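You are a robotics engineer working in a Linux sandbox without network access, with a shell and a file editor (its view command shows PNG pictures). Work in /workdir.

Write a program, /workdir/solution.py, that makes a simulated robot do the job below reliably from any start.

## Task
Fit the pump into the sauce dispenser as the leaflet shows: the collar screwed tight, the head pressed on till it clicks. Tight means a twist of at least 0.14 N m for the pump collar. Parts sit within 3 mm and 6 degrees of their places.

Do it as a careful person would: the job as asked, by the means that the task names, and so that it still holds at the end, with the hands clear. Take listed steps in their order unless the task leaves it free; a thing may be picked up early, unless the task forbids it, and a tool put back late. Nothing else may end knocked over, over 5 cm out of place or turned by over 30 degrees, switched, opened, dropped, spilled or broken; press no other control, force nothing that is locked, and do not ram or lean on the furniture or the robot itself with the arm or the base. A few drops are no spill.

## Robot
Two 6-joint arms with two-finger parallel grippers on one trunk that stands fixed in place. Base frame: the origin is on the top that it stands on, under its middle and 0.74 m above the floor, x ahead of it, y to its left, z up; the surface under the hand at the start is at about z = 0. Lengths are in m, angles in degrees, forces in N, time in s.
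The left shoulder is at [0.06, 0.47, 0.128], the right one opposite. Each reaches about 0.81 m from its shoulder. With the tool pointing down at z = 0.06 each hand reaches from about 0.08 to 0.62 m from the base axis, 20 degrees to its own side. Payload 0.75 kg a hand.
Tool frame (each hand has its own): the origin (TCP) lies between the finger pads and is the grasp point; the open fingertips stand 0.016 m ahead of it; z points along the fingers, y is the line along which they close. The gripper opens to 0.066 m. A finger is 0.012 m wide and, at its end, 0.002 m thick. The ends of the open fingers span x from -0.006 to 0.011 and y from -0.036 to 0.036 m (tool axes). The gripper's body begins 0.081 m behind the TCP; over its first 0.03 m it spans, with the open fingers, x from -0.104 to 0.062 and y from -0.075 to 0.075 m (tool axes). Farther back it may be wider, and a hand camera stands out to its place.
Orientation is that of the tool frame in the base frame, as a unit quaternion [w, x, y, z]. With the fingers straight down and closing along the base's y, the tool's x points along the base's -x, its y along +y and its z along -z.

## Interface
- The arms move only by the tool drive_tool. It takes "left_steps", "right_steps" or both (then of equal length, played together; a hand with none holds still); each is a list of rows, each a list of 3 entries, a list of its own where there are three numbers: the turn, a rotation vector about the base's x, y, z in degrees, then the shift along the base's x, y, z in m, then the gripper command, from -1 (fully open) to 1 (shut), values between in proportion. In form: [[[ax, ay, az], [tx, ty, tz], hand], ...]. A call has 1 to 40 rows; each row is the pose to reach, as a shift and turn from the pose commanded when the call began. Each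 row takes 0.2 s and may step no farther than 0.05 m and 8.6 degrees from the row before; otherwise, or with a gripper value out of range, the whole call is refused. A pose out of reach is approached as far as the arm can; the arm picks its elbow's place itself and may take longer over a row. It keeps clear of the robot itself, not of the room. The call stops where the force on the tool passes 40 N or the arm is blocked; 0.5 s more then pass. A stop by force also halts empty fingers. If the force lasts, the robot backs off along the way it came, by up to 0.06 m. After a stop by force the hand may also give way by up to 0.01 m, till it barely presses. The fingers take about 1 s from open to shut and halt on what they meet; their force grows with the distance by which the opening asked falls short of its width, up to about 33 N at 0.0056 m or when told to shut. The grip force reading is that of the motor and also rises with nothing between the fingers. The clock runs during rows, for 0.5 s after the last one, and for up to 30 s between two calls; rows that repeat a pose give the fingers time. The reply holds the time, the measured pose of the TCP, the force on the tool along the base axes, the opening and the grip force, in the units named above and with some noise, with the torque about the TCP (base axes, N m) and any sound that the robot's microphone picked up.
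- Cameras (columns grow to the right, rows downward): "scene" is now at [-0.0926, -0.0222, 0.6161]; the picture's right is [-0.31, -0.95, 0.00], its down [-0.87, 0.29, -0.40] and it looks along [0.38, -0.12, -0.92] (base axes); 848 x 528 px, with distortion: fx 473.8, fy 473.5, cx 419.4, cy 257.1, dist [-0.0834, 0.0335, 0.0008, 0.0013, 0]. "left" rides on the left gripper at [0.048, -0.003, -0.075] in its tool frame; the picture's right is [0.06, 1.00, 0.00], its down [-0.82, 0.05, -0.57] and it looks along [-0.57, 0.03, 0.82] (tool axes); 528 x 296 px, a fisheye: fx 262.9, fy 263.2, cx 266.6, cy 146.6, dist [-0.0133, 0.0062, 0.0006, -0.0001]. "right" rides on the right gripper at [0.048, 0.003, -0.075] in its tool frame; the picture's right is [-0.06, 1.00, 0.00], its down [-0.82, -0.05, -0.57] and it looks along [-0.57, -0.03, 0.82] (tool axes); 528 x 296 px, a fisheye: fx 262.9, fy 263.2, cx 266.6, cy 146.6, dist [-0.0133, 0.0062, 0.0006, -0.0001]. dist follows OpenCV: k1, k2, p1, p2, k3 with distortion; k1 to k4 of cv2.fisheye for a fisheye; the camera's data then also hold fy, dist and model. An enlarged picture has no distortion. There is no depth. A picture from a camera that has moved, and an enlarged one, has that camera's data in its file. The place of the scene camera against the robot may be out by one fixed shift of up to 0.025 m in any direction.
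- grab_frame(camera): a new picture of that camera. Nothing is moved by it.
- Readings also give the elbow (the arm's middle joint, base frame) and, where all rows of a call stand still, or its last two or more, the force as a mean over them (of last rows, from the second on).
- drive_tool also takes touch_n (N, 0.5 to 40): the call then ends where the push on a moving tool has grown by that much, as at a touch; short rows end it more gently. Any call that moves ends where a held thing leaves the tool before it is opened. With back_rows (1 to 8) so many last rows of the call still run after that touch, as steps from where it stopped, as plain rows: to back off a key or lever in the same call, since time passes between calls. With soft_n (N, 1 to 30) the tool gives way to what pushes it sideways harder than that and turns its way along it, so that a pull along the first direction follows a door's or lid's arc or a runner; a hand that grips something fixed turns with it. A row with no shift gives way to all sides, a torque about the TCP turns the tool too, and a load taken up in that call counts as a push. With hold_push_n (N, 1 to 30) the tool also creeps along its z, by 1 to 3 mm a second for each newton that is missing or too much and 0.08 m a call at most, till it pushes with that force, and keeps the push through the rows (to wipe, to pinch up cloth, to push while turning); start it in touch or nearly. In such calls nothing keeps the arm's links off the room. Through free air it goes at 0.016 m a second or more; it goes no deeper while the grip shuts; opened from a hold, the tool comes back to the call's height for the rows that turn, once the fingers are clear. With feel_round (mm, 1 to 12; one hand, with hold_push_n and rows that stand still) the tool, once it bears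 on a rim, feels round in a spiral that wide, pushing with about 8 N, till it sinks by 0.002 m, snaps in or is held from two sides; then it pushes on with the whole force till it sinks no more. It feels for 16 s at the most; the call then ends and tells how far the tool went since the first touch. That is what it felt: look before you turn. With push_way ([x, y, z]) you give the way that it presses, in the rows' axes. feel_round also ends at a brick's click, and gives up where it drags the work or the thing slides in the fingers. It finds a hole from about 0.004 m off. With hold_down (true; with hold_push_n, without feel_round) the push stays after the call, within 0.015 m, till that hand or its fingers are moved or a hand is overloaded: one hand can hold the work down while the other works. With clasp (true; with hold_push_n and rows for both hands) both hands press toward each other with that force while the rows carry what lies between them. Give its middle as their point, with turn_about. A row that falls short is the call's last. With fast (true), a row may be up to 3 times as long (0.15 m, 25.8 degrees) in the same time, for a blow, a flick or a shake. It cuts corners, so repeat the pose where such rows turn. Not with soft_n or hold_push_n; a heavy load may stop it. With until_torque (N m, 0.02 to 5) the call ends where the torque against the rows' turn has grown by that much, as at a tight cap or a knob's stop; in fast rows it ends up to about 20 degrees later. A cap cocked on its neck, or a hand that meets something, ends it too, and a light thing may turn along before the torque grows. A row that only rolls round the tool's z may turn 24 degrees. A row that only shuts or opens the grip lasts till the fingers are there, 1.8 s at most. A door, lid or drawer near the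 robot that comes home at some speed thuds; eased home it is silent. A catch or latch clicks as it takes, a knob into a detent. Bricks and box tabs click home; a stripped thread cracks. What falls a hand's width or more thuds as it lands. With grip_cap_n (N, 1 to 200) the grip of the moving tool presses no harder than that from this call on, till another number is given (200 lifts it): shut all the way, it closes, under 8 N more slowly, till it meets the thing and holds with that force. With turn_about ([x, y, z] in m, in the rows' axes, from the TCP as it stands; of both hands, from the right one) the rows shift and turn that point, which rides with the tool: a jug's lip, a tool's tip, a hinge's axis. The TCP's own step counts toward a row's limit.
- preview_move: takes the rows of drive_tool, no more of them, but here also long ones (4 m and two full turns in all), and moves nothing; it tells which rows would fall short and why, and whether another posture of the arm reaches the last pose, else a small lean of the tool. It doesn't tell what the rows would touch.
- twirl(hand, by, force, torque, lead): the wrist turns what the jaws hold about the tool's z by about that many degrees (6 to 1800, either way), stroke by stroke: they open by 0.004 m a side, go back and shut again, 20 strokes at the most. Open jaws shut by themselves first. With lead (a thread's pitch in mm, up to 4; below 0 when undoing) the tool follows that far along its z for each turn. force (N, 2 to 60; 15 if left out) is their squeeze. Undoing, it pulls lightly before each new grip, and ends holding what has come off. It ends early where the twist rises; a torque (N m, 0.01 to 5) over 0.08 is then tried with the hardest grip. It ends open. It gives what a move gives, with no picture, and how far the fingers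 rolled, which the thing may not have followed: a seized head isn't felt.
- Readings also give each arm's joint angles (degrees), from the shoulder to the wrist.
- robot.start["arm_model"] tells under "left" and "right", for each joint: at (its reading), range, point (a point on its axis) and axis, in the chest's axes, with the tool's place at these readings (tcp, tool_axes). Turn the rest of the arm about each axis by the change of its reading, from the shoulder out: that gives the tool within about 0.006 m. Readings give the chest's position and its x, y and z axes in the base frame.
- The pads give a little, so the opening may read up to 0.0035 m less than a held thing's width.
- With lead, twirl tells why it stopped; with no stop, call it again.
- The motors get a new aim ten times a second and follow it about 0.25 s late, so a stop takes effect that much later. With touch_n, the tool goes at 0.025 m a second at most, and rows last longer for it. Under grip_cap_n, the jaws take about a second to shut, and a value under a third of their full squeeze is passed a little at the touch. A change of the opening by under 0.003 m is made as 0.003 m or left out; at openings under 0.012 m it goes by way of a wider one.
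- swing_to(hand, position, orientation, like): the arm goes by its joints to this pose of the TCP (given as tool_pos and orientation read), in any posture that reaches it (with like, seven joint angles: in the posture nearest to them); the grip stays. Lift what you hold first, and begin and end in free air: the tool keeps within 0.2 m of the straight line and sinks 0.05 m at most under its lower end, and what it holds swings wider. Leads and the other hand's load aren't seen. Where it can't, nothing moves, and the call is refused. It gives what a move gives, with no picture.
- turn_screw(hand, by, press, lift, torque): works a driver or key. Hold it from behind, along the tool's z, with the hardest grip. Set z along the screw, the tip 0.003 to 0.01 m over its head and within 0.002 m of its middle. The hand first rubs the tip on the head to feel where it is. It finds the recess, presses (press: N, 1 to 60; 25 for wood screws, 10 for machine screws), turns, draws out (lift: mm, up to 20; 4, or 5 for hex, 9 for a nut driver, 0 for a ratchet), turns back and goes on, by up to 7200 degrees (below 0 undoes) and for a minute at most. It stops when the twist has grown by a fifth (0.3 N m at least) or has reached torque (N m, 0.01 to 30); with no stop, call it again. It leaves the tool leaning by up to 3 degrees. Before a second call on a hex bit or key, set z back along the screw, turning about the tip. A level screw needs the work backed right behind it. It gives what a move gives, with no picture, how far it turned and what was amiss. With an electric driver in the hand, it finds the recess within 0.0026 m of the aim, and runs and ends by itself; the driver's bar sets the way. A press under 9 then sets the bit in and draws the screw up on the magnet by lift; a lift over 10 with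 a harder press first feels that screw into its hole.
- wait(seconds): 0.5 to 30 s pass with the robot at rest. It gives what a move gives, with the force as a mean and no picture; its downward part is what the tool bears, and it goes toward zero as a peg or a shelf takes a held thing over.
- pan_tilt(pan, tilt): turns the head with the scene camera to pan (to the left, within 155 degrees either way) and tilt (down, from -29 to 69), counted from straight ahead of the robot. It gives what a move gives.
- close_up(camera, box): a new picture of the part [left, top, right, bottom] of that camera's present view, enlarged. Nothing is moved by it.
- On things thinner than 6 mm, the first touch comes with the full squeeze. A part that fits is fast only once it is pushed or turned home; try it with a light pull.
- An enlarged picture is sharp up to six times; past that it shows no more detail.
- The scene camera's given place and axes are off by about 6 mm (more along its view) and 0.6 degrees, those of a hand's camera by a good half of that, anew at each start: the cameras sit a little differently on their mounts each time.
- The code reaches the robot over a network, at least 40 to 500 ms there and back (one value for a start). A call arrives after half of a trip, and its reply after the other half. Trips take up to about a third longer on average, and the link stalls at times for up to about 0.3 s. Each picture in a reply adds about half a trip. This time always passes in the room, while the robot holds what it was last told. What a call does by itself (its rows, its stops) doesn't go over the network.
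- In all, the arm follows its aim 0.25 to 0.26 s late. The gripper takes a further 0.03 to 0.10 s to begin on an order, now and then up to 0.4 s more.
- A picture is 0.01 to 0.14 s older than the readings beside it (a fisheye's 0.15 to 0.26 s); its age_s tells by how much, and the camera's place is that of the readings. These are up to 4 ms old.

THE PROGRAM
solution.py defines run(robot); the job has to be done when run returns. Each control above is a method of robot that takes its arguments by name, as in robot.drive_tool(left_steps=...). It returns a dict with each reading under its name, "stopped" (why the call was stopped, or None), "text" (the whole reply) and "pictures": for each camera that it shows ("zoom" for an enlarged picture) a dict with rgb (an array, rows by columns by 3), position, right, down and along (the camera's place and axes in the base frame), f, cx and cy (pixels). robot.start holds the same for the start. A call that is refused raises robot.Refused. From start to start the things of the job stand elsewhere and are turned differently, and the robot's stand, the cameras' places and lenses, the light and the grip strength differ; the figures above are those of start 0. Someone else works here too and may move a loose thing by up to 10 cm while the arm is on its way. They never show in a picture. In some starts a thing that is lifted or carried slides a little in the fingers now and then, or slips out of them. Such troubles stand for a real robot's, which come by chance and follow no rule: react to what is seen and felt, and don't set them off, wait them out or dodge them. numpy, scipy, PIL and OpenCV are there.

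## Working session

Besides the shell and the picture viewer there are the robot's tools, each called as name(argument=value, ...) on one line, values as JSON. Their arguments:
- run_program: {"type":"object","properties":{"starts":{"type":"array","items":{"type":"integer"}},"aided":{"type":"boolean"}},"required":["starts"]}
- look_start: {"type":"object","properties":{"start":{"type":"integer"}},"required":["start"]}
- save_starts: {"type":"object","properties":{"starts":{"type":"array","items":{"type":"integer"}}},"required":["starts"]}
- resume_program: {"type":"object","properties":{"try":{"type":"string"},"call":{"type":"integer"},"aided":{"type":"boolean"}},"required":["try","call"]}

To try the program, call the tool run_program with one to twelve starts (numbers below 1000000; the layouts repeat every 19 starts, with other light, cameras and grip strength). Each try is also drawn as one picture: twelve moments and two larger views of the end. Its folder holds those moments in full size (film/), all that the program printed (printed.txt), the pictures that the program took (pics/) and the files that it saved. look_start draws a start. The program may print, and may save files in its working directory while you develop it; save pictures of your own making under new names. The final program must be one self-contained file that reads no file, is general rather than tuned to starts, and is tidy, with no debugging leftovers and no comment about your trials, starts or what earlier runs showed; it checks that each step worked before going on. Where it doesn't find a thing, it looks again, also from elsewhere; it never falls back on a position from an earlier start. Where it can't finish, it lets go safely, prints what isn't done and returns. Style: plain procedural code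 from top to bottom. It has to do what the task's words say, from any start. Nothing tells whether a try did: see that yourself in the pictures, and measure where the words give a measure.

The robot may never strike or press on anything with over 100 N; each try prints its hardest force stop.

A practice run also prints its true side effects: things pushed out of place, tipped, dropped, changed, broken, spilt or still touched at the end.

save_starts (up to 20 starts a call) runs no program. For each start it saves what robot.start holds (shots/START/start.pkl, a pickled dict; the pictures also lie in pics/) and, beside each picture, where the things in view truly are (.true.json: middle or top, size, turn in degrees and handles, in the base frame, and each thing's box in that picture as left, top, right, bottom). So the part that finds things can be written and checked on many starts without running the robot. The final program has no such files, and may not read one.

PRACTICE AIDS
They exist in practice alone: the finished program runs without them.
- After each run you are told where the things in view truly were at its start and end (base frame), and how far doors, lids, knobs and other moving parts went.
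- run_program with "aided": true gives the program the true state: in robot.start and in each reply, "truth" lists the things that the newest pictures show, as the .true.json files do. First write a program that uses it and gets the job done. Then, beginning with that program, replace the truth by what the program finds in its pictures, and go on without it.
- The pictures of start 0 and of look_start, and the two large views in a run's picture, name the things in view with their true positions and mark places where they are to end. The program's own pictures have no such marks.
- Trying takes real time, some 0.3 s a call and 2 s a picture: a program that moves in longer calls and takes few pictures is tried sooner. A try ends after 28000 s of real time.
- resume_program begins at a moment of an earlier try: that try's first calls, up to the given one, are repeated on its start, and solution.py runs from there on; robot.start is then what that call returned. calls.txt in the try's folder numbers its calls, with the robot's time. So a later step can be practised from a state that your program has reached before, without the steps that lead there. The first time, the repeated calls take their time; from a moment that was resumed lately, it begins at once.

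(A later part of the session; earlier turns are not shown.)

```bash
cd /workdir && ls -la . src dev runs && cat src/a_base.py src/b_vision.py
```

```text
.:
total 68
drwxr-xr-x  8 agent agent  4096 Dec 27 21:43 .
drwxr-xr-x 22 root  root   4096 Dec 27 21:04 ..
drwxr-xr-x  2 agent agent  4096 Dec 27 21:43 dev
drwxr-xr-x  2 agent agent  4096 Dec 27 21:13 pics
drwxr-xr-x 11 agent agent  4096 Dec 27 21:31 runs
drwxr-xr-x 21 agent agent  4096 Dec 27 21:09 shots
-rw-r--r--  1 agent agent 36062 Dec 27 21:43 solution.py
drwxr-xr-x  2 agent agent  4096 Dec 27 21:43 src
drwxr-xr-x  3 agent agent  4096 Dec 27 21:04 start0

dev:
total 76
drwxr-xr-x 2 agent agent 4096 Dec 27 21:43 .
drwxr-xr-x 8 agent agent 4096 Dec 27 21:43 ..
-rw-r--r-- 1 agent agent 2423 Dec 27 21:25 bundle.py
-rw-r--r-- 1 agent agent 1094 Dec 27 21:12 e1.py
-rw-r--r-- 1 agent agent  955 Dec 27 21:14 e2.py
-rw-r--r-- 1 agent agent 1706 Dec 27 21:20 e3.py
-rw-r--r-- 1 agent agent  894 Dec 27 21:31 e4.py
-rw-r--r-- 1 agent agent 1635 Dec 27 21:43 e5.py
-rw-r--r-- 1 agent agent 3828 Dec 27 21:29 explib.py
-rw-r--r-- 1 agent agent 6247 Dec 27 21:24 fit0.py
-rw-r--r-- 1 agent agent 1540 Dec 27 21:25 m1.py
-rw-r--r-- 1 agent agent 2782 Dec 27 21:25 m2.py
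-rw-r--r-- 1 agent agent 1797 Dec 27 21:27 m3.py
-rw-r--r-- 1 agent agent 2166 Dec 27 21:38 m4.py
-rw-r--r-- 1 agent agent 1245 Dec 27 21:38 m5.py
-rw-r--r-- 1 agent agent  986 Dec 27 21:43 off.py
-rw-r--r-- 1 agent agent  586 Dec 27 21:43 t_plan.py
-rw-r--r-- 1 agent agent  909 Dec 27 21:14 vis.py

runs:
total 44
drwxr-xr-x 11 agent agent 4096 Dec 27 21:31 .
drwxr-xr-x  8 agent agent 4096 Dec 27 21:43 ..
drwxr-xr-x  3 agent agent 4096 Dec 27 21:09 002_start1
drwxr-xr-x  4 agent agent 4096 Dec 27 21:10 003_start12
drwxr-xr-x  4 agent agent 4096 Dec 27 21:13 004_start0
drwxr-xr-x  4 agent agent 4096 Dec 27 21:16 005_start14
drwxr-xr-x  4 agent agent 4096 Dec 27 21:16 005_start4
drwxr-xr-x  4 agent agent 4096 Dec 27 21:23 006_start14
drwxr-xr-x  4 agent agent 4096 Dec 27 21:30 007_start14
drwxr-xr-x  4 agent agent 4096 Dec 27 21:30 007_start3
drwxr-xr-x  4 agent agent 4096 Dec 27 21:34 008_start3

src:
total 56
drwxr-xr-x 2 agent agent 4096 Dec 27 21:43 .
drwxr-xr-x 8 agent agent 4096 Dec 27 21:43 ..
-rw-r--r-- 1 agent agent 8746 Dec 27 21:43 a_base.py
-rw-r--r-- 1 agent agent 9082 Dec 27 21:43 b_vision.py
-rw-r--r-- 1 agent agent 8772 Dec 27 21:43 c_arm.py
-rw-r--r-- 1 agent agent 5453 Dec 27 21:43 d_steps.py
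-rw-r--r-- 1 agent agent 2374 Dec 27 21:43 z_debug.py
"""Fit the pump into the sauce dispenser: barrel, spring, plunger, collar, head.

The things are found with the scene camera and measured by fitting the edges of
their shapes to enlarged pictures. Each part is taken and set in under the eye
of the hand's camera, which sees the part and its seat in the same picture, so
that the errors of the arm's readings cancel.

Poses are 4 x 4 matrices in metres; shapes are in millimetres, z up from the foot.
"""
import cv2
import numpy as np
from scipy.spatial.transform import Rotation

MM = 0.001
HANDS = ("left", "right")
UP = np.array([0.0, 0.0, 1.0])
inv = np.linalg.inv
norm = np.linalg.norm

now = {}       # the robot, its last reply, the grips asked for, the cameras' corrections
things = {}    # name -> pose, for everything that stands free in the room
fitted = {}    # name -> pose on the dispenser, for the parts that are in


# ---------------------------------------------------------------- geometry

def unit(v):
    return v / (norm(v, axis=-1, keepdims=True) + 1e-12)


def frame(position=(0, 0, 0), rotation=np.eye(3)):
    T = np.eye(4)
    T[:3, :3], T[:3, 3] = rotation, position
    return T


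def turn(vector):
    return Rotation.from_rotvec(vector, degrees=True).as_matrix()


def rotvec(rotation):
    return Rotation.from_matrix(rotation).as_rotvec(degrees=True)


def rz(angle):
    c, s = np.cos(np.radians(angle)), np.sin(np.radians(angle))
    return np.array([[c, -s, 0], [s, c, 0], [0, 0, 1]])


def ry(angle):
    c, s = np.cos(np.radians(angle)), np.sin(np.radians(angle))
    return np.array([[c, 0, s], [0, 1, 0], [-s, 0, c]])


def spin(angle):
    return frame(rotation=rz(angle))


def rise(height):
    return frame(UP * height)


def apply(T, points):
    return np.asarray(points) @ T[:3, :3].T + T[:3, 3]


def bearing(vector):
    return np.degrees(np.arctan2(vector[1], vector[0]))


def wrap(angle):
    return (angle + 180) % 360 - 180


def angle_between(a, b):
    return np.degrees(np.arccos(np.clip(unit(a) @ unit(b), -1, 1)))


def with_axis(T, axis):
    """The pose T, tipped the shortest way till its z lies along axis."""
    return frame(T[:3, 3], turn(unit(np.cross(T[:3, 2], axis)) * angle_between(T[:3, 2], axis)) @ T[:3, :3])


# ------------------------------------------------------------------ shapes
# rings (radius, z), lines (from, to), rods (from, to, radius) and a wire give
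# edges; tubes (bore, radius, foot, top) and hulls (half-spaces) are the solid.

def hull(*planes):
    planes = np.array(planes, float)
    return planes / norm(planes[:, :3], axis=1, keepdims=True)


def box(low, high):
    return hull(*np.column_stack([np.vstack([np.eye(3), -np.eye(3)]), np.r_[high, np.negative(low)]]))


def polygon(*corners):
    return list(zip(corners, corners[1:] + corners[:1]))


def rectangle(x, y, z):
    return polygon((-x, -y, z), (x, -y, z), (x, y, z), (-x, y, z))


def helix():
    turns = np.linspace(0, 9, 181)
    angle = 2 * np.pi * turns
    return np.column_stack([9 * np.cos(angle), 9 * np.sin(angle), np.interp(turns, [0, 1, 8, 9], [1, 3, 37, 39])])


def fingers(width):
    """The two fingers and the gripper's body, in the tool frame."""
    y = width / MM / 2
    lines, hulls = [], [box((-50, -75, -200), (40, 75, -81))]
    for s in (1, -1):
        lines += [((8.2, s * y, 15.8), (-2.1, s * y, 15.8)), ((-2.1, s * y, 15.8), (-8, s * y, -20)),
                  ((8.2, s * y, 15.8), (11.2, s * (y + 18.5), -10))]
        hulls.append(hull((0, -s, 0, -y - 0.5), (0, s, 0.62, y + 13.5), (0, s, 0, y + 42), (1, 0, 0.12, 11),
                          (-1, 0, 0.17, 5.5), (0, 0, 1, 16.5), (0, 0, -1, 81)))
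    return dict(step=0.5, lines=lines, hulls=hulls)


SHAPES = {
    "dispenser": dict(step=2, lines=rectangle(62, 75, 102), rings=[(22, 102), (22, 118.8), (16.7, 120)],
                      tubes=[(15.5, 22, 102, 118.8)], hulls=[box((-62, -75, 0), (62, 75, 102))]),
    "block": dict(step=3, lines=rectangle(95, 32, 36), hulls=[box((-95, -32, 0), (95, 32, 36))]),
    "leaflet": dict(step=8, lines=polygon((-210, -93, 2), (210, -93, 2), (210, 53, 265), (-210, 53, 265)),
                    hulls=[hull((0, -263, 146, 24751), (1, 0, 0, 210), (-1, 0, 0, 210), (0, 1, 0, 97),
                                (0, 0, 1, 265), (0, 0, -1, 0))]),
    "barrel": dict(step=1.2, rings=[(6, 0), (14.75, 43.8), (20, 92), (20, 95), (16, 112), (13, 112), (11.5, 110.6)],
                   tubes=[(0, 6, 0, 40), (0, 14.75, 43.8, 92), (11.5, 20, 92, 95), (11.5, 16, 95, 111.9)]),
    "spring": dict(step=1, wire=helix(), cage=[(0, 10, 0, 40)]),
    "plunger": dict(step=0.7, rings=[(11.1, 1), (11.1, 14.2), (11.1, 16.1), (11.1, 21), (6.5, 48.5), (4.5, 56.8),
                                     (3.3, 58)],
                    tubes=[(0, 11.1, 1, 21), (0, 6.5, 21, 48.5), (0, 4.5, 48.5, 56.8)]),
    "collar": dict(step=1.2, rings=[(26.3, 0), (26, 36.8), (7, 38)],
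                   tubes=[(22.5, 26.3, 0, 35), (7, 26, 35, 36.8), (7, 24.8, 36.8, 38)]),
    "head": dict(step=1, rings=[(17, 0), (17, 21.4), (14.5, 24)], rods=[((0, -20, 15.8), (0, -58, 12.6), 4.5)],
                 tubes=[(0, 17, 0, 21.4), (0, 14.5, 21.4, 24)], hulls=[box((-3, -72, 9), (3, 0, 17))]),
}


def distance_to(shape, points):
    """A lower bound on the distance (mm) from points to a shape's solid."""
    found = [(points @ h[:, :3].T - h[:, 3]).max(1) for h in shape.get("hulls", ())]
    for _, radius, foot, top in shape.get("tubes", shape.get("cage", ())):
        side = norm(points[:, :2], axis=1) - radius
        end = np.maximum(foot - points[:, 2], points[:, 2] - top)
        found.append(np.minimum(np.maximum(side, end), 0) + np.hypot(np.maximum(side, 0), np.maximum(end, 0)))
    return np.min(found, axis=0)


def hidden(shape, points, eye):
    """Which points the shape's solid hides from the eye."""
    ray = eye - points
    ray = np.where(np.abs(ray) < 1e-9, 1e-9, ray)
    skin = 0.15
    out = np.zeros(len(points), bool)
    for bore, radius, foot, top in shape.get("tubes", ()):
        ends = np.clip(np.sort((np.array([foot + skin, top - skin]) - points[:, 2:]) / ray[:, 2:]), 0, 1)
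        nearest = np.clip(-(points[:, :2] * ray[:, :2]).sum(1) / (ray[:, :2] ** 2).sum(1), *ends.T)
        r = [norm(points[:, :2] + t[:, None] * ray[:, :2], axis=1) for t in (nearest, *ends.T)]
        out |= (ends[:, 1] > ends[:, 0]) & (r[0] < radius - skin) & (np.maximum(r[1], r[2]) > bore + skin)
    for h in shape.get("hulls", ()):
        rate = ray @ h[:, :3].T + 1e-12
        t = (h[:, 3] - skin - points @ h[:, :3].T) / rate
        out |= np.where(rate < 0, t, 0).max(1).clip(0) < np.where(rate > 0, t, 1).min(1).clip(None, 1)
    return out


def curves(shape, eye):
    """Points and tangents along the edges and limbs of a shape, as seen from the eye."""
    step, points, tangents = shape["step"], [], []
    for radius, z in shape.get("rings", ()):
        a = np.linspace(0, 2 * np.pi, int(2 * np.pi * radius / step) + 6, endpoint=False)
        points.append(np.column_stack([radius * np.cos(a), radius * np.sin(a), np.full(len(a), z)]))
        tangents.append(np.column_stack([-np.sin(a), np.cos(a), 0 * a]))
    lines = [np.array(line, float) for line in shape.get("lines", ())]
    rods = [((0, 0, foot), (0, 0, top), radius) for _, radius, foot, top in shape.get("tubes", ())]
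    for a, b, radius in rods + shape.get("rods", []):
        ends = np.array([a, b], float)
        along = unit(ends[1] - ends[0])
        out = eye - ends[0] - along * ((eye - ends[0]) @ along)
        c = radius / (norm(out) + 1e-9)
        if c < 0.98:
            lines += [ends + radius * (unit(out) * c + s * np.cross(along, unit(out)) * np.sqrt(1 - c * c))
                      for s in (1, -1)]
    for a, b in lines:
        n = int(norm(b - a) / step) + 1
        points.append(a + np.outer((np.arange(n) + 0.5) / n, b - a))
        tangents.append(np.tile(unit(b - a), (n, 1)))
    if "wire" in shape:
        along = unit(np.gradient(shape["wire"], axis=0))
        side = unit(np.cross(along, eye - shape["wire"]))
        points += [shape["wire"] + side, shape["wire"] - side]
        tangents += [along, along]
    return np.vstack(points), np.vstack(tangents)


def extent(model, T):
    """Points (m) that span a model: a list of (shape, pose within the model)."""
    return np.vstack([apply(T @ at, curves(shape, np.array([900.0, 0, 400]))[0] * MM) for shape, at in model])


def alone(name):
    return [(SHAPES[name], np.eye(4))]


def assembly():
    """The dispenser with the parts that are in it, as one model."""
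    return alone("dispenser") + [(SHAPES[name], at) for name, at in fitted.items() if name != "spring"]


def placed(model, T):
    return [(shape, T @ at) for shape, at in model]


# ------------------------------------------------------------------ vision

def stated_pose(picture):
    axes = np.column_stack([picture["right"], picture["down"], picture["along"]])
    return frame(picture["position"], Rotation.from_matrix(axes).as_matrix())


def camera_pose(camera):
    if camera == "scene":
        return now["scene_error"] @ now["scene_stated"]
    return tool_pose(camera) @ now["mount"][camera]


def frame_pixels(camera, points):
    """Where points lie in the camera's own, distorted frame, and which are inside it."""
    lens = now["robot"].start["pictures"][camera]
    c = apply(inv(camera_pose(camera)), points)
    r = norm(c[:, :2], axis=1) + 1e-9
    t = np.arctan2(r, c[:, 2])
    if lens.get("model") != "fisheye":
        t = np.tan(np.minimum(t, 1.0))
    k = lens.get("dist", (0, 0))
    pixels = c[:, :2] * (t * (1 + k[0] * t ** 2 + k[1] * t ** 4) / r)[:, None] * lens["f"] + [lens["cx"], lens["cy"]]
    size = np.array(lens["rgb"].shape[1::-1])
    return pixels, ((pixels > 0) & (pixels < size)).all(1), size


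def enlarge(camera, area):
    """An enlarged picture of an area of the frame, with its gradients and the camera's pose."""
    reply = now["reply"] = now["robot"].close_up(camera=camera, box=[int(round(v)) for v in area])
    picture = dict(reply["pictures"]["zoom"], camera=camera)
    if camera == "scene":
        now["scene_stated"] = stated_pose(picture)
    picture["T"] = camera_pose(camera)
    return add_gradients(picture)


def add_gradients(picture):
    image = cv2.GaussianBlur(np.sqrt(picture["rgb"].astype(np.float32) / 255 + 0.01), (0, 0), 1.0)
    picture["gx"] = cv2.Sobel(image, cv2.CV_32F, 1, 0, scale=0.125)
    picture["gy"] = cv2.Sobel(image, cv2.CV_32F, 0, 1, scale=0.125)
    picture["noise"] = 2.5 * np.sqrt(np.median((picture["gx"] ** 2 + picture["gy"] ** 2).sum(2))) + 0.001
    return picture


def picture_of(camera, points, margin):
    """An enlarged picture that shows the points with a margin (m); None if they are out of view."""
    spread = np.vstack([points + margin * s * axis for axis in camera_pose(camera)[:3, :2].T for s in (1, -1)])
    pixels, inside, size = frame_pixels(camera, spread)
    if inside.mean() < 0.15:
        return None
    low, high = pixels[inside].min(0), pixels[inside].max(0)
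    half = np.maximum((high - low) / 2, size / 12)
    middle = np.clip((low + high) / 2, half, size - half)
    return enlarge(camera, np.r_[middle - half, middle + half])


def project(picture, points):
    c = (points - picture["T"][:3, 3]) @ picture["T"][:3, :3]
    return c[..., :2] / np.maximum(c[..., 2:], 1e-3) * picture["f"] + [picture["cx"], picture["cy"]]


def outline(model, T, picture, blockers=()):
    """The model's visible edge points: in the room, in the picture, and their normals there."""
    eye = picture["T"][:3, 3]
    points, tangents = [], []
    for shape, at in placed(model, T):
        p, t = curves(shape, apply(inv(at), eye) / MM)
        points.append(apply(at, p * MM))
        tangents.append(t @ at[:3, :3].T)
    points, tangents = np.vstack(points), np.vstack(tangents)
    pixels = project(picture, points)
    seen = ((pixels > 3) & (pixels < np.array(picture["rgb"].shape[1::-1]) - 4)).all(1)
    for shape, at in placed(model, T) + list(blockers):
        seen &= ~hidden(shape, apply(inv(at), points) / MM, apply(inv(at), eye) / MM)
    along = unit(project(picture, points + tangents * 1e-4) - pixels)
    return points[seen], pixels[seen], np.column_stack([-along[:, 1], along[:, 0]])[seen]


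def nearest_edges(picture, pixels, normals, reach):
    """Along each normal, the offset of the best edge within reach (px), and how clear it is."""
    offsets = np.arange(-reach - 0.5, reach + 0.51, 0.5)
    along = normals[:, ::-1] * [1, -1]
    gx = gy = 0
    for slide in (-1.5, 0, 1.5):
        at = ((pixels + slide * along)[:, None] + offsets[:, None] * normals[:, None]).astype(np.float32)
        gx = gx + cv2.remap(picture["gx"], at, None, cv2.INTER_LINEAR) / 3
        gy = gy + cv2.remap(picture["gy"], at, None, cv2.INTER_LINEAR) / 3
    across, lengthwise = (norm(gx * d[:, None, :1] + gy * d[:, None, 1:], axis=2) for d in (normals, along))
    clear = (across ** 2 - 3 * lengthwise ** 2) / (across ** 2 + lengthwise ** 2 + picture["noise"] ** 2)
    a, b, c = across[:, :-2], across[:, 1:-1], across[:, 2:]
    clear = clear[:, 1:-1].clip(0) * ((b >= a) & (b > c))
    best = np.arange(len(b)), np.argmax(clear * b ** 0.25 * np.exp(-(offsets[1:-1] / reach) ** 2), 1)
    between = np.clip(0.25 * (a - c)[best] / np.minimum((a - 2 * b + c)[best], -1e-9), -0.25, 0.25)
    return offsets[1:-1][best[1]] + between, clear[best]


def fit(model, T, picture, doubt, blockers=(), reaches=(10, 6, 4, 3, 2, 2), expected=None):
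    """The pose that lays the model's edges on the picture's, and the share of them that match.

    doubt is how far the expected pose may be off: three shifts (mm) and three turns (degrees), in its axes.
    """
    expected = T if expected is None else expected
    scale = np.r_[np.multiply(doubt[:3], MM), np.radians(doubt[3:])]
    prior = np.kron(np.eye(2), expected[:3, :3]) / scale
    prior = prior @ prior.T
    for reach in reaches:
        points, pixels, normals = outline(model, T, picture, blockers)
        if len(points) < 20:
            return T, 0.0
        offsets, clear = nearest_edges(picture, pixels, normals, reach)
        J = np.column_stack([((project(picture, points + 1e-5 * e) - pixels) * normals).sum(1) / 1e-5
                             for e in np.eye(3)])
        J = np.hstack([J, np.cross(points - T[:3, 3], J)])
        pull = np.r_[expected[:3, 3] - T[:3, 3], np.radians(rotvec(expected[:3, :3] @ T[:3, :3].T))]
        step = np.zeros(6)
        for spread in reach / np.array([1, 2, 3, 4]):
            weight = 0.25 * clear / (1 + ((offsets - J @ step) / spread) ** 2) ** 2
            step = np.linalg.solve(J.T @ (J * weight[:, None]) + prior, J.T @ (weight * offsets) + prior @ pull)
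        T = frame(T[:3, 3] + step[:3], turn(np.degrees(step[3:])) @ T[:3, :3])
    return T, float(np.mean(clear * np.exp(-(offsets - J @ step) ** 2)))


def edge_directions(picture, blur):
    """Two maps that tell how strongly, and which way, an edge runs near each pixel."""
    if ("edges", blur) not in picture:
        gx, gy = picture["gx"], picture["gy"]
        xx, yy, xy = (gx * gx).sum(2), (gy * gy).sum(2), (gx * gy).sum(2)
        maps = np.dstack([xx - yy, 2 * xy]) / (xx + yy + 2 * picture["noise"] ** 2)[..., None]
        picture["edges", blur] = cv2.GaussianBlur(maps.astype(np.float32), (0, 0), blur)
    return picture["edges", blur]


def sweep(model, T, picture, span, blockers=(), keep=3):
    """The best few shifts of the model within span (m), as (score, pose)."""
    points, _, normals = outline(model, T, picture, blockers)
    if len(points) < 20:
        return []
    every = max(1, len(points) // 120)
    points, normals = points[::every], normals[::every]
    sight = points.mean(0) - picture["T"][:3, 3]
    pixel = norm(sight) / picture["f"]
    stride = max(1.5, span / pixel / 28)
    size = norm(points - points.mean(0), axis=1).max()
    across = np.arange(-span, span + 1e-9, stride * pixel)
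    layers = int(np.clip(span / (1.5 * stride * pixel * norm(sight) / size), 1, 4))
    grid = np.stack(np.meshgrid(across, across, np.linspace(-span, span, 2 * layers + 1) * 0.7), -1).reshape(-1, 3)
    shifts = grid @ with_axis(picture["T"], sight)[:3, :3].T
    at = project(picture, points + shifts[:, None]).astype(np.float32)
    maps = edge_directions(picture, round(stride * 0.8, 1))
    wanted = np.column_stack([normals[:, 0] ** 2 - normals[:, 1] ** 2, 2 * normals[:, 0] * normals[:, 1]])
    score = (cv2.remap(maps, at, None, cv2.INTER_NEAREST) * wanted).sum(2).mean(1)
    found = []
    for _ in range(keep):
        i = score.argmax()
        found.append((score[i], frame(shifts[i]) @ T))
        score[norm(grid[:, :2] - grid[i, :2], axis=1) < 3 * stride * pixel] = -1
    return found


def match(model, T, picture, span, doubt, blockers=()):
    """Search for the model within span (m) of T, then fit it: its pose and the share of edges that match."""
    if picture is None:
        return T, 0.0
    starts = [T] + [start for _, start in sweep(model, T, picture, span, blockers)]
    rough = [fit(model, start, picture, doubt, blockers, (16, 10, 6, 4, 3), T) for start in starts]
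    return fit(model, max(rough, key=lambda r: r[1])[0], picture, doubt, blockers, (4, 3, 2, 2), T)


def hands_in_view():
    return [(fingers(opening(hand)), tool_pose(hand)) for hand in HANDS]


def calibrate_mount(hand):
    """Correct the place of a hand's camera by where it sees its own fingers."""
    model, T = [(dict(fingers(opening(hand)), hulls=[]), np.eye(4))], tool_pose(hand)
    picture = picture_of(hand, extent(model, T), 0.008)
    seen, quality = match(model, T, picture, 0.01, (4, 4, 4, 0.25, 0.25, 0.25))
    if quality > 0.6:
        now["mount"][hand] = inv(seen) @ picture["T"]
    return quality > 0.6
```

```bash
cd /workdir && cat src/c_arm.py src/d_steps.py src/z_debug.py dev/e5.py
```

```text
# -------------------------------------------------------------------- arms

UPPER_ARM, ELBOW_OFFSET, FOREARM, HAND_LENGTH = 0.3059, 11.31, 0.3, 0.1997
OPEN = 0.066


def tool_pose(hand):
    w, x, y, z = now["reply"][hand + "_orientation"]
    return frame(now["reply"][hand + "_tool_pos"], Rotation.from_quat([x, y, z, w]).as_matrix())


def opening(hand):
    return now["reply"][hand + "_gripper_width"]


def shoulder(hand):
    start = now["robot"].start
    return np.add(start["chest position"], start["arm_model"][hand]["point"][1])


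def joints_now(hand):
    mirror = 1 if hand == "right" else -1
    return np.delete(now["reply"][hand + "_joint angles"], 2) * [mirror, 1, 1, mirror, 1, mirror]


def arm_at(hand, q):
    """The elbow's place and the tool's pose for six joint angles."""
    elbow = shoulder(hand) + UPPER_ARM * (rz(q[0]) @ ry(q[1] + ELBOW_OFFSET))[:, 2]
    fore = rz(q[0]) @ ry(q[1] + q[2])
    rotation = fore @ rz(q[3]) @ ry(q[4]) @ rz(q[5])
    return elbow, frame(elbow + FOREARM * fore[:, 2] + HAND_LENGTH * rotation[:, 2], rotation)


def joints_for(hand, T):
    """Joint angles for a tool pose, with the wrist bent down and away from its limits; None if there are none."""
    wrist = T[:3, 3] - HAND_LENGTH * T[:3, 2] - shoulder(hand)
    d = norm(wrist)
    if not 0.13 < d < 0.6:
        return None
    lean = np.degrees(np.arctan2(norm(wrist[:2]), wrist[2]))
    upper, fore = (np.degrees(np.arccos((a * a + d * d - b * b) / (2 * a * d)))
                   for a, b in ((UPPER_ARM, FOREARM), (FOREARM, UPPER_ARM)))
    W = (rz(bearing(wrist)) @ ry(lean + fore)).T @ T[:3, :3]
    q = np.array([bearing(wrist), lean - upper - ELBOW_OFFSET, upper + fore + ELBOW_OFFSET,
                  bearing(W[:, 2]), angle_between(W[:, 2], UP), bearing([-W[2, 0], W[2, 1]])])
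    within = (q > [-165, -98, 15, -140, 12, -168]) & (q < [165, 66, 172, 140, 123, 168])
    return q if within.all() else None


def hand_spheres(width):
    """Spheres (x, y, z, radius in the tool frame) that cover the gripper."""
    spheres = [(0.003, s * (width / 2 + 0.8 * r), z, r) for s in (1, -1)
               for z, r in ((0.011, 0.005), (0, 0.008), (-0.015, 0.012), (-0.035, 0.017), (-0.06, 0.021))]
    spheres += [(x, y, -0.099, 0.02) for x in (-0.03, 0.007, 0.044) for y in np.linspace(-0.057, 0.057, 5)]
    spheres += [(x, y, z, 0.02) for x in (-0.058, -0.086) for y in (-0.025, 0.025) for z in (-0.099, -0.13)]
    return np.array(spheres + [(0.048, 0, -0.08, 0.014)] + [(0, 0, z, 0.045) for z in (-0.135, -0.17, -0.2)])


def fixed_parts():
    """The camera's mast and the feet of the arms."""
    mast = dict(tubes=[(0, 30, 0, 700)]), frame(rotation=ry(-11))
    feet = [(dict(tubes=[(0, 105, 0, 15), (0, 65, 0, 165)]), frame(shoulder(hand) * [1, 1, 0])) for hand in HANDS]
    return [mast, (dict(tubes=[(0, 52, 0, 20)]), np.eye(4))] + feet


def obstacles(*without):
    found = fixed_parts()
    for name, T in things.items():
        if name not in without:
            found += placed(assembly() if name == "dispenser" else alone(name), T)
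    return [(shape, inv(T)) for shape, T in found]


def clearance(hand, q, around, width=OPEN, load=None, fingertips=True):
    """How far (m) the arm, and the load (points in the tool frame), stay from the table and the obstacles."""
    elbow, T = arm_at(hand, q)
    spheres = hand_spheres(width)[0 if fingertips else 10:]
    if load is not None:
        spheres = np.vstack([spheres, np.column_stack([load, np.zeros(len(load))])])
    wrist = T[:3, 3] - HAND_LENGTH * T[:3, 2]
    points = np.vstack([apply(T, spheres[:, :3]), np.linspace(wrist, elbow, 7)[1:]])
    radii = np.r_[spheres[:, 3], np.full(6, 0.035)]
    gaps = [distance_to(shape, apply(back, points) / MM) * MM - radii for shape, back in around]
    upper_arm = np.linspace(shoulder(hand), elbow, 8)[:6]
    folded = norm(points[:len(spheres), None] - upper_arm, axis=2).min(1) - spheres[:, 3] - 0.03
    return min(np.min(gaps), folded.min(), (points[:, 2] - radii + 0.02 * (radii < 0.009)).min())


def rows_for(hand, start, poses):
    return [[rotvec(T[:3, :3] @ start[:3, :3].T).tolist(), (T[:3, 3] - start[:3, 3]).tolist(), now["grip"][hand]]
            for T in poses]


def drive(hand, poses, **options):
    """Run through poses a row apart; False if the move was stopped."""
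    start = tool_pose(hand)
    for i in range(0, len(poses), 40):
        rows = rows_for(hand, start, poses[i:i + 40])
        now["reply"] = now["robot"].drive_tool(**{hand + "_steps": rows}, **options)
        if now["reply"]["stopped"]:
            return False
        start = poses[i:i + 40][-1]
    return True


def line(a, b, step):
    """Poses from a to b, at most step (m) and 5 degrees apart."""
    shift, twist = b[:3, 3] - a[:3, 3], rotvec(b[:3, :3] @ a[:3, :3].T)
    n = int(max(norm(shift) / step, norm(twist) / 5)) + 1
    return [frame(a[:3, 3] + shift * k / n, turn(twist * k / n) @ a[:3, :3]) for k in range(1, n + 1)]


def glide(hand, T, step=0.015, **options):
    return drive(hand, line(tool_pose(hand), T, step), **options)


def settle(hand, T, sideways=0.6, height=1.5, tries=6):
    """Bring the tool to T, and take out what the joints' friction leaves, to within so many mm."""
    if not glide(hand, T):
        return False
    for _ in range(tries):
        at = tool_pose(hand)
        shift, twist = T[:3, 3] - at[:3, 3], rotvec(T[:3, :3] @ at[:3, :3].T)
        if norm(shift[:2]) < sideways * MM and abs(shift[2]) < height * MM and norm(twist) < 0.8:
            break
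        if not drive(hand, [frame(at[:3, 3] + (shift * [0.8, 0.8, 0.6]).clip(-0.004, 0.004),
                                  turn((0.6 * twist).clip(-2, 2)) @ at[:3, :3])]):
            return False
    return True


def set_grip(hand, width):
    now["grip"][hand] = float(np.clip(1 - 2 * width / OPEN, -1, 1))
    drive(hand, [tool_pose(hand)] * 2)


def joint_path(hand, stations):
    """Joint angles, a row apart, through the stations."""
    path = []
    for a, b in zip(stations, stations[1:]):
        fine = [arm_at(hand, q)[1] for q in np.linspace(a, b, 9)]
        rows = max(max(norm(U[:3, 3] - V[:3, 3]) / 0.038, norm(rotvec(U[:3, :3] @ V[:3, :3].T)) / 7.5)
                   for U, V in zip(fine, fine[1:]))
        path += list(np.linspace(a, b, int(8 * rows) + 2)[1:])
    return path


def raised(hand, T, height):
    """Joint angles for T lifted to a height, drawn in toward the shoulder where the arm is too short."""
    inward = unit((shoulder(hand) - T[:3, 3]) * [1, 1, 0])
    for draw in (0, 0.04, 0.08, 0.13, 0.2, -0.05, -0.1):
        q = joints_for(hand, frame(UP * max(0, height - T[2, 3]) + draw * inward) @ T)
        if q is not None:
            return q
    return None


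def route(hand, q_from, q_to, load=None, width=OPEN):
    """The shortest of a few paths between two postures that keeps clear of things, or else the clearest."""
    around = obstacles()
    ends = [(arm_at(hand, q)[1], q) for q in (q_from, q_to)]
    wanted = min([0.025] + [clearance(hand, q, around, width, load) - 0.002 for _, q in ends])
    best = (-1, None)
    for height in (0, 0.2, 0.25, 0.3, 0.36, 0.42):
        over = [raised(hand, T, height) for T, _ in ends if T[2, 3] < height - 0.01]
        path = joint_path(hand, [q_from] + [q for q in over if q is not None] + [q_to])
        gap = min(clearance(hand, q, around, width, load) for q in path)
        if gap >= wanted:
            return path
        best = max(best, (gap, path), key=lambda b: b[0])
    return best[1] if best[0] > 0 else None


def travel(hand, T, load=None):
    """Take the tool to T through free air; False if it didn't get there."""
    for _ in range(2):
        goal = joints_for(hand, T)
        path = None if goal is None else route(hand, joints_now(hand), goal, load, opening(hand))
        if path is None:
            return False
        drive(hand, [arm_at(hand, q)[1] for q in path])
        at = tool_pose(hand)
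        if norm(at[:3, 3] - T[:3, 3]) < 0.02 and norm(rotvec(at[:3, :3] @ T[:3, :3].T)) < 6:
            return True
    return False


def tool_rotation(heading, pitch):
    """Fingers down and closing level, tipped forward by pitch along a heading."""
    return rz(heading) @ ry(180 - pitch)


def park(hand):
    """Take a hand out of the way, high on its own side."""
    T = frame(shoulder(hand) * [1, 1, 0] + [0.24, 0, 0.35], tool_rotation(0, 0))
    return norm(tool_pose(hand)[:3, 3] - T[:3, 3]) < 0.03 or travel(hand, T)


def robot_allows(hand, poses):
    """Whether the robot itself sees no obstacle to going through these poses."""
    reply = now["robot"].preview_move(**{hand + "_steps": rows_for(hand, tool_pose(hand), poses)})
    return not any("fall short" in key for key in reply)


# ---------------------------------------------------------------- planning
# height: where the pads cross the part's axis (mm); depth: how far along the tool that point lies;
# pitch: the tool's liked lean from the part's axis; entry, seat: the part's foot over the table (mm)
# where it meets the stack, and where it is let go.

GRIPS = {
    "barrel": dict(height=106, depth=9.5, width=32, pitch=25, entry=120, seat=28),
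    "spring": dict(height=30, depth=9, width=20, pitch=25, entry=140, seat=122),
    "plunger": dict(height=39, depth=8, width=13, pitch=25, entry=140, seat=115),
    "collar": dict(height=24, depth=5, width=53, pitch=0, entry=175, seat=114),
    "head": dict(height=13.5, depth=8, width=34, pitch=20, entry=175, seat=155),
}
PITCHES = (0, 12, 25, 35, 45, 55, 65)


def grasp_for(name, heading, pitch):
    """The tool's pose on a part, in the part's frame."""
    grip, rotation = GRIPS[name], tool_rotation(heading, pitch)
    pad = [0.5 if name == "collar" else 2.5, 0, grip["depth"]]
    return frame((UP * grip["height"] - rotation @ pad) * MM, rotation)


def strain(hand, poses, around, width):
    """How ill a run of tool poses suits the arm: 0 and up, infinite where it can't be done."""
    cost, last = 0, None
    for T in poses:
        q = joints_for(hand, T)
        if q is None or (last is not None and np.abs(q - last).max() > 70):
            return np.inf
        gap = clearance(hand, q, around, width)
        if gap < 0.002:
            return np.inf
        cost = max(cost, (max(0, 0.03 - gap) / 0.012) ** 2 + (max(0, 55 - q[2]) / 15) ** 2
                   + (max(0, 32 - q[4]) / 9) ** 2 + (q[3] / 70) ** 2 + (q[5] / 130) ** 4)
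        last = q
    return cost


def pick_poses(name, T):
    """For a grasp pose T: the tool's poses to look from, to grip at and to lift to."""
    return [T @ rise(-0.055), T, rise(0.045) @ T]


def place_poses(name, seat, grasp):
    """For a seat's pose: the tool's poses to look from, to enter at and to let go at."""
    entry = seat @ rise((GRIPS[name]["entry"] + 12) * MM) @ grasp
    return [frame(0.035 * unit(entry[:3, 0] * [1, 1, 0])) @ entry, entry, seat @ rise(GRIPS[name]["seat"] * MM) @ grasp]


def best_seat(name, hand, grasp, around):
    """The least strain with which the hand sets the part in, and the part's turn on the dispenser for it."""
    width = GRIPS[name]["width"] * MM + 0.012
    return min((strain(hand, place_poses(name, things["dispenser"] @ spin(yaw), grasp), around, width), yaw)
               for yaw in ([0] if name == "head" else range(0, 360, 15)))


def plans(name):
    """Ways to take a part and set it in, the best first, as (cost, hand, grasp)."""
    around, found = obstacles(name), []
    for hand in HANDS:
        for pitch in PITCHES:
            lean = (abs(pitch - GRIPS[name]["pitch"]) / 20) ** 2
            common = None if name == "head" else best_seat(name, hand, grasp_for(name, 0, pitch), around)[0]
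            for heading in range(0, 360, 15):
                if common == np.inf or (name == "head" and abs(np.cos(np.radians(heading))) > 0.75):
                    continue
                grasp = grasp_for(name, heading, pitch)
                cost = lean + strain(hand, pick_poses(name, things[name] @ grasp), around, OPEN)
                if cost < np.inf:
                    cost += best_seat(name, hand, grasp, around)[0] if common is None else common
                if cost < np.inf:
                    found.append((cost, hand, grasp))
    return sorted(found, key=lambda plan: plan[0])


# ------------------------------------------------------------------ taking

def sight(hand, name, T, span):
    """A free-standing part as the hand's camera sees it near T: its pose and the match's quality."""
    picture = picture_of(hand, extent(alone(name), T), span)
    around = hands_in_view()
    if name in ("spring", "plunger"):
        around.append((SHAPES["block"], T @ rise(-0.026)))
    return match(alone(name), T, picture, span, (15, 15, 15, 2, 2, 10 if name in ("head", "spring") else 0.01), around)


def take(name, hand, grasp):
    T = things[name]
    park(HANDS[hand == "left"])
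    set_grip(hand, OPEN)
    travel(hand, pick_poses(name, T @ grasp)[0])
    T, quality = sight(hand, name, T, 0.022)
    settle(hand, T @ grasp @ rise(-0.028), 1.5, 3)
    T, quality = sight(hand, name, T, 0.006)
    settle(hand, T @ grasp, 0.8, 1.0)
    T, quality = sight(hand, name, T, 0.004)
    set_grip(hand, 0)
    held = inv(tool_pose(hand)) @ T
    print("width", opening(hand), now["reply"][hand + "_finger_force"])
    del things[name]
    glide(hand, rise(0.045) @ tool_pose(hand), 0.01)
    return in_hand(hand, name, held)


def in_hand(hand, name, held, picture=None):
    T = tool_pose(hand) @ held
    picture = picture or picture_of(hand, extent(alone(name), T), 0.008)
    T, quality = match(alone(name), T, picture, 0.005, (3, 3, 3, 2, 2, 5 if name in ("head", "spring") else 0.01), hands_in_view())
    return inv(tool_pose(hand)) @ T


def see_seat(hand, name, held, seat, span):
    points = np.vstack([extent(assembly(), seat), extent(alone(name), tool_pose(hand) @ held)])
    picture = picture_of(hand, points[points[:, 2] > 0.08], 0.005)
    held = in_hand(hand, name, held, picture)
    around = hands_in_view() + placed(alone(name), tool_pose(hand) @ held)
    seat, quality = match(assembly(), seat, picture, span, (15, 15, 15, 4, 4, 4), around)
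    return held, seat


# ---- development hooks
import json, pickle, time
from PIL import Image
np.set_printoptions(precision=4,suppress=True,linewidth=200)
DBG={'n':0,'t0':time.time()}
def label(model):
    return '+'.join(next((k for k,v in SHAPES.items() if v is s),'other') for s,_ in model)
def mmv(v): return np.round(np.array(v)*1e3,1).tolist()
_match=match
def match(model,T,picture,span,doubt,blockers=()):
    t=time.time(); U,q=_match(model,T,picture,span,doubt,blockers)
    if picture is not None:
        DBG['n']+=1
        im=(255*(picture['rgb']/255.)**0.6).astype(np.uint8)
        for u in outline(model,U,picture,blockers)[1].round().astype(int): im[u[1]:u[1]+2,u[0]:u[0]+2]=(0,255,0)
        Image.fromarray(im).save('ov_%03d_%s.jpg'%(DBG['n'],label(model)[-14:]),quality=88)
        pickle.dump(dict(model=model,T=T,U=U,q=q,span=span,doubt=doubt,blockers=blockers,call=picture.get('call'),cam={k:picture[k] for k in('T','f','cx','cy','camera')}),open('ov_%03d.pkl'%DBG['n'],'wb'))
    print('  match#%d'%DBG['n'],picture and picture['camera'],label(model),'q %.2f'%q,'d',mmv(U[:3,3]-T[:3,3]),'rot',rotvec(U[:3,:3]@T[:3,:3].T).round(1).tolist(),'t=%.0f'%now['reply']['time'],'(%.1fs)'%(time.time()-t))
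    return U,q
class Spy:
    def __init__(s,r): s.r=r; s.start=r.start; s.Refused=r.Refused; s.n=0
    def __getattr__(s,k):
        def f(**kw):
            s.n+=1; r=getattr(s.r,k)(**kw)
            if 'zoom' in r.get('pictures',{}): r['pictures']['zoom']['call']=s.n
            extra={a:b for a,b in r.items() if a not in s.start and a not in('truth',) and 'joints allow' not in a}
            if extra or r.get('stopped'): print('  call',s.n,k,r.get('stopped'),extra)
            return r
        return f
def truth(name,r=None):
    for t in (r or now['reply'])['truth']:
        if name in t['name']: return t
def true_pose(name,r=None):
    t=truth(name,r); T=frame([*t['centre'][:2],t['foot_top_z'][0]],rz(t['yaw']))
    return T@frame([0,0.0275,0]) if name=='head' else T
def begin_aided(robot):
    robot=Spy(robot)
    now.update(robot=robot,reply=robot.start,grip={h:-1.0 for h in HANDS},scene_error=np.eye(4),scene_stated=stated_pose(robot.start['pictures']['scene']))
    now['mount']={h:inv(tool_pose(h))@stated_pose(robot.start['pictures'][h]) for h in HANDS}
    for name in SHAPES:
        if truth(name): things[name]=true_pose(name)
    return robot
def rel(hand,held,seat):
    D=inv(seat)@tool_pose(hand)@held
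    print('   rel',mmv(D[:3,3]),'tilt',(np.degrees(D[:2,2])).round(1),'F',now['reply'][hand+'_contact_force'],'w',opening(hand))
def run(robot):
    robot=begin_aided(robot)
    for h in HANDS: print(calibrate_mount(h))
    for name in ('barrel','spring','plunger'):
        t=time.time(); P=plans(name); print(name,len(P),time.time()-t)
        cost,hand,grasp=P[0]; print(cost,hand,angle_between(grasp[:3,2],-UP),joints_for(hand,things[name]@grasp))
        held=take(name,hand,grasp); print('grasp err',mmv((held@grasp)[:3,3]),rotvec((held@grasp)[:3,:3]))
        yaw=best_seat(name,hand,inv(held),obstacles())[1]
        seat=things['dispenser']
        print(travel(hand,place_poses(name,seat@spin(yaw),inv(held))[0],extent(alone(name),held)[::20]))
        held,seat=see_seat(hand,name,held,seat,0.022); rel(hand,held,seat)
        g=GRIPS[name]
        for z in ([126,90,84,70,45,31] if name=='barrel' else [147,143,136,128,g['seat']]):
            settle(hand,seat@spin(yaw)@rise(z*MM)@inv(held),tries=4 if z>=(84 if name=='barrel' else 143) else 0); rel(hand,held,seat)
            held,seat=see_seat(hand,name,held,seat,0.004); rel(hand,held,seat); print('   ',truth(name))
        set_grip(hand,g['width']*MM+0.014)
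        glide(hand,tool_pose(hand)@rise(-0.06))
        picture_of(hand,extent(alone('dispenser'),seat),0.01); print('   ',truth(name))
        fitted[name]=rise({'barrel':0.028,'spring':0.075,'plunger':0.115}[name])
    park(hand); picture_of('scene',extent(alone('dispenser'),seat),0.03)
    print(now['reply']['truth'], time.time()-DBG['t0'])
```

run_program(starts=[15,11], aided=true)

```text
start 15: the program crashed; ended at 1 s after 1 calls; force stops 0; side effects: none; picture: runs/009_start15/film.png
truly, at the start (base frame, m): sauce dispenser middle [0.237, -0.032, 0.06], turned -92.0 degrees; pump barrel middle [0.214, 0.144, 0.056], turned -131.0 degrees; pump spring middle [0.304, 0.164, 0.046], turned -98.0 degrees; pump plunger middle [0.295, 0.105, 0.055], turned -98.0 degrees; pump collar middle [0.393, -0.117, 0.019], turned -156.0 degrees; pump head middle [0.381, -0.299, 0.012], turned -126.0 degrees; pump parts block middle [0.304, 0.164, 0.018], turned -98.0 degrees; pump leaflet middle [0.488, 0.195, 0.133], turned -93.0 degrees
truly, at the end (base frame, m): sauce dispenser middle [0.237, -0.032, 0.06], turned -92.0 degrees; pump barrel middle [0.214, 0.144, 0.056], turned -131.0 degrees; pump spring middle [0.304, 0.164, 0.046], turned -98.0 degrees; pump plunger middle [0.295, 0.105, 0.055], turned -98.0 degrees; pump collar middle [0.393, -0.117, 0.019], turned -156.0 degrees; pump head middle [0.381, -0.299, 0.012], turned -126.0 degrees; pump parts block middle [0.304, 0.164, 0.018], turned -98.0 degrees; pump leaflet middle [0.488, 0.195, 0.133], turned -93.0 degrees
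  call 1 close_up None {'1.22 times; it has an f, cx and cy of its own': ''}
Traceback (most recent call last):
  File "solution.py", line 772, in run
    for h in HANDS: print(calibrate_mount(h))
                          ~~~~~~~~~~~~~~~^^^
  File "solution.py", line 394, in calibrate_mount
    picture = picture_of(hand, extent(model, T), 0.008)
  File "solution.py", line 272, in picture_of
    return enlarge(camera, np.r_[middle - half, middle + half])
  File "solution.py", line 251, in enlarge
    picture["T"] = camera_pose(camera)
                   ~~~~~~~~~~~^^^^^^^^
  File "solution.py", line 228, in camera_pose
    return tool_pose(camera) @ now["mount"][camera]
           ~~~~~~~~~^^^^^^^^
  File "solution.py", line 408, in tool_pose
    w, x, y, z = now["reply"][hand + "_orientation"]
                 ~~~~~~~~~~~~^^^^^^^^^^^^^^^^^^^^^^^
KeyError: 'left_orientation'

start 11: the program crashed; ended at 0 s after 1 calls; force stops 0; side effects: none; picture: runs/009_start11/film.png
truly, at the start (base frame, m): sauce dispenser middle [0.235, 0.014, 0.06], turned -85.0 degrees; pump barrel middle [0.068, 0.157, 0.056], turned -156.0 degrees; pump spring middle [0.277, 0.223, 0.046], turned -101.0 degrees; pump plunger middle [0.265, 0.165, 0.055], turned -101.0 degrees; pump collar middle [0.377, -0.057, 0.019], turned -116.0 degrees; pump head middle [0.245, -0.233, 0.012], turned 102.0 degrees; pump parts block middle [0.277, 0.223, 0.018], turned -101.0 degrees; pump leaflet middle [0.468, 0.319, 0.133], turned -96.0 degrees
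truly, at the end (base frame, m): sauce dispenser middle [0.235, 0.014, 0.06], turned -85.0 degrees; pump barrel middle [0.068, 0.157, 0.056], turned -156.0 degrees; pump spring middle [0.277, 0.223, 0.046], turned -101.0 degrees; pump plunger middle [0.265, 0.165, 0.055], turned -101.0 degrees; pump collar middle [0.377, -0.057, 0.019], turned -116.0 degrees; pump head middle [0.245, -0.233, 0.012], turned 102.0 degrees; pump parts block middle [0.277, 0.223, 0.018], turned -101.0 degrees; pump leaflet middle [0.468, 0.319, 0.133], turned -96.0 degrees
  call 1 close_up None {'1.22 times; it has an f, cx and cy of its own': ''}
Traceback (most recent call last):
  File "solution.py", line 772, in run
    for h in HANDS: print(calibrate_mount(h))
                          ~~~~~~~~~~~~~~~^^^
  File "solution.py", line 394, in calibrate_mount
    picture = picture_of(hand, extent(model, T), 0.008)
  File "solution.py", line 272, in picture_of
    return enlarge(camera, np.r_[middle - half, middle + half])
  File "solution.py", line 251, in enlarge
    picture["T"] = camera_pose(camera)
                   ~~~~~~~~~~~^^^^^^^^
  File "solution.py", line 228, in camera_pose
    return tool_pose(camera) @ now["mount"][camera]
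           ~~~~~~~~~^^^^^^^^
  File "solution.py", line 408, in tool_pose
    w, x, y, z = now["reply"][hand + "_orientation"]
                 ~~~~~~~~~~~~^^^^^^^^^^^^^^^^^^^^^^^
KeyError: 'left_orientation'
```

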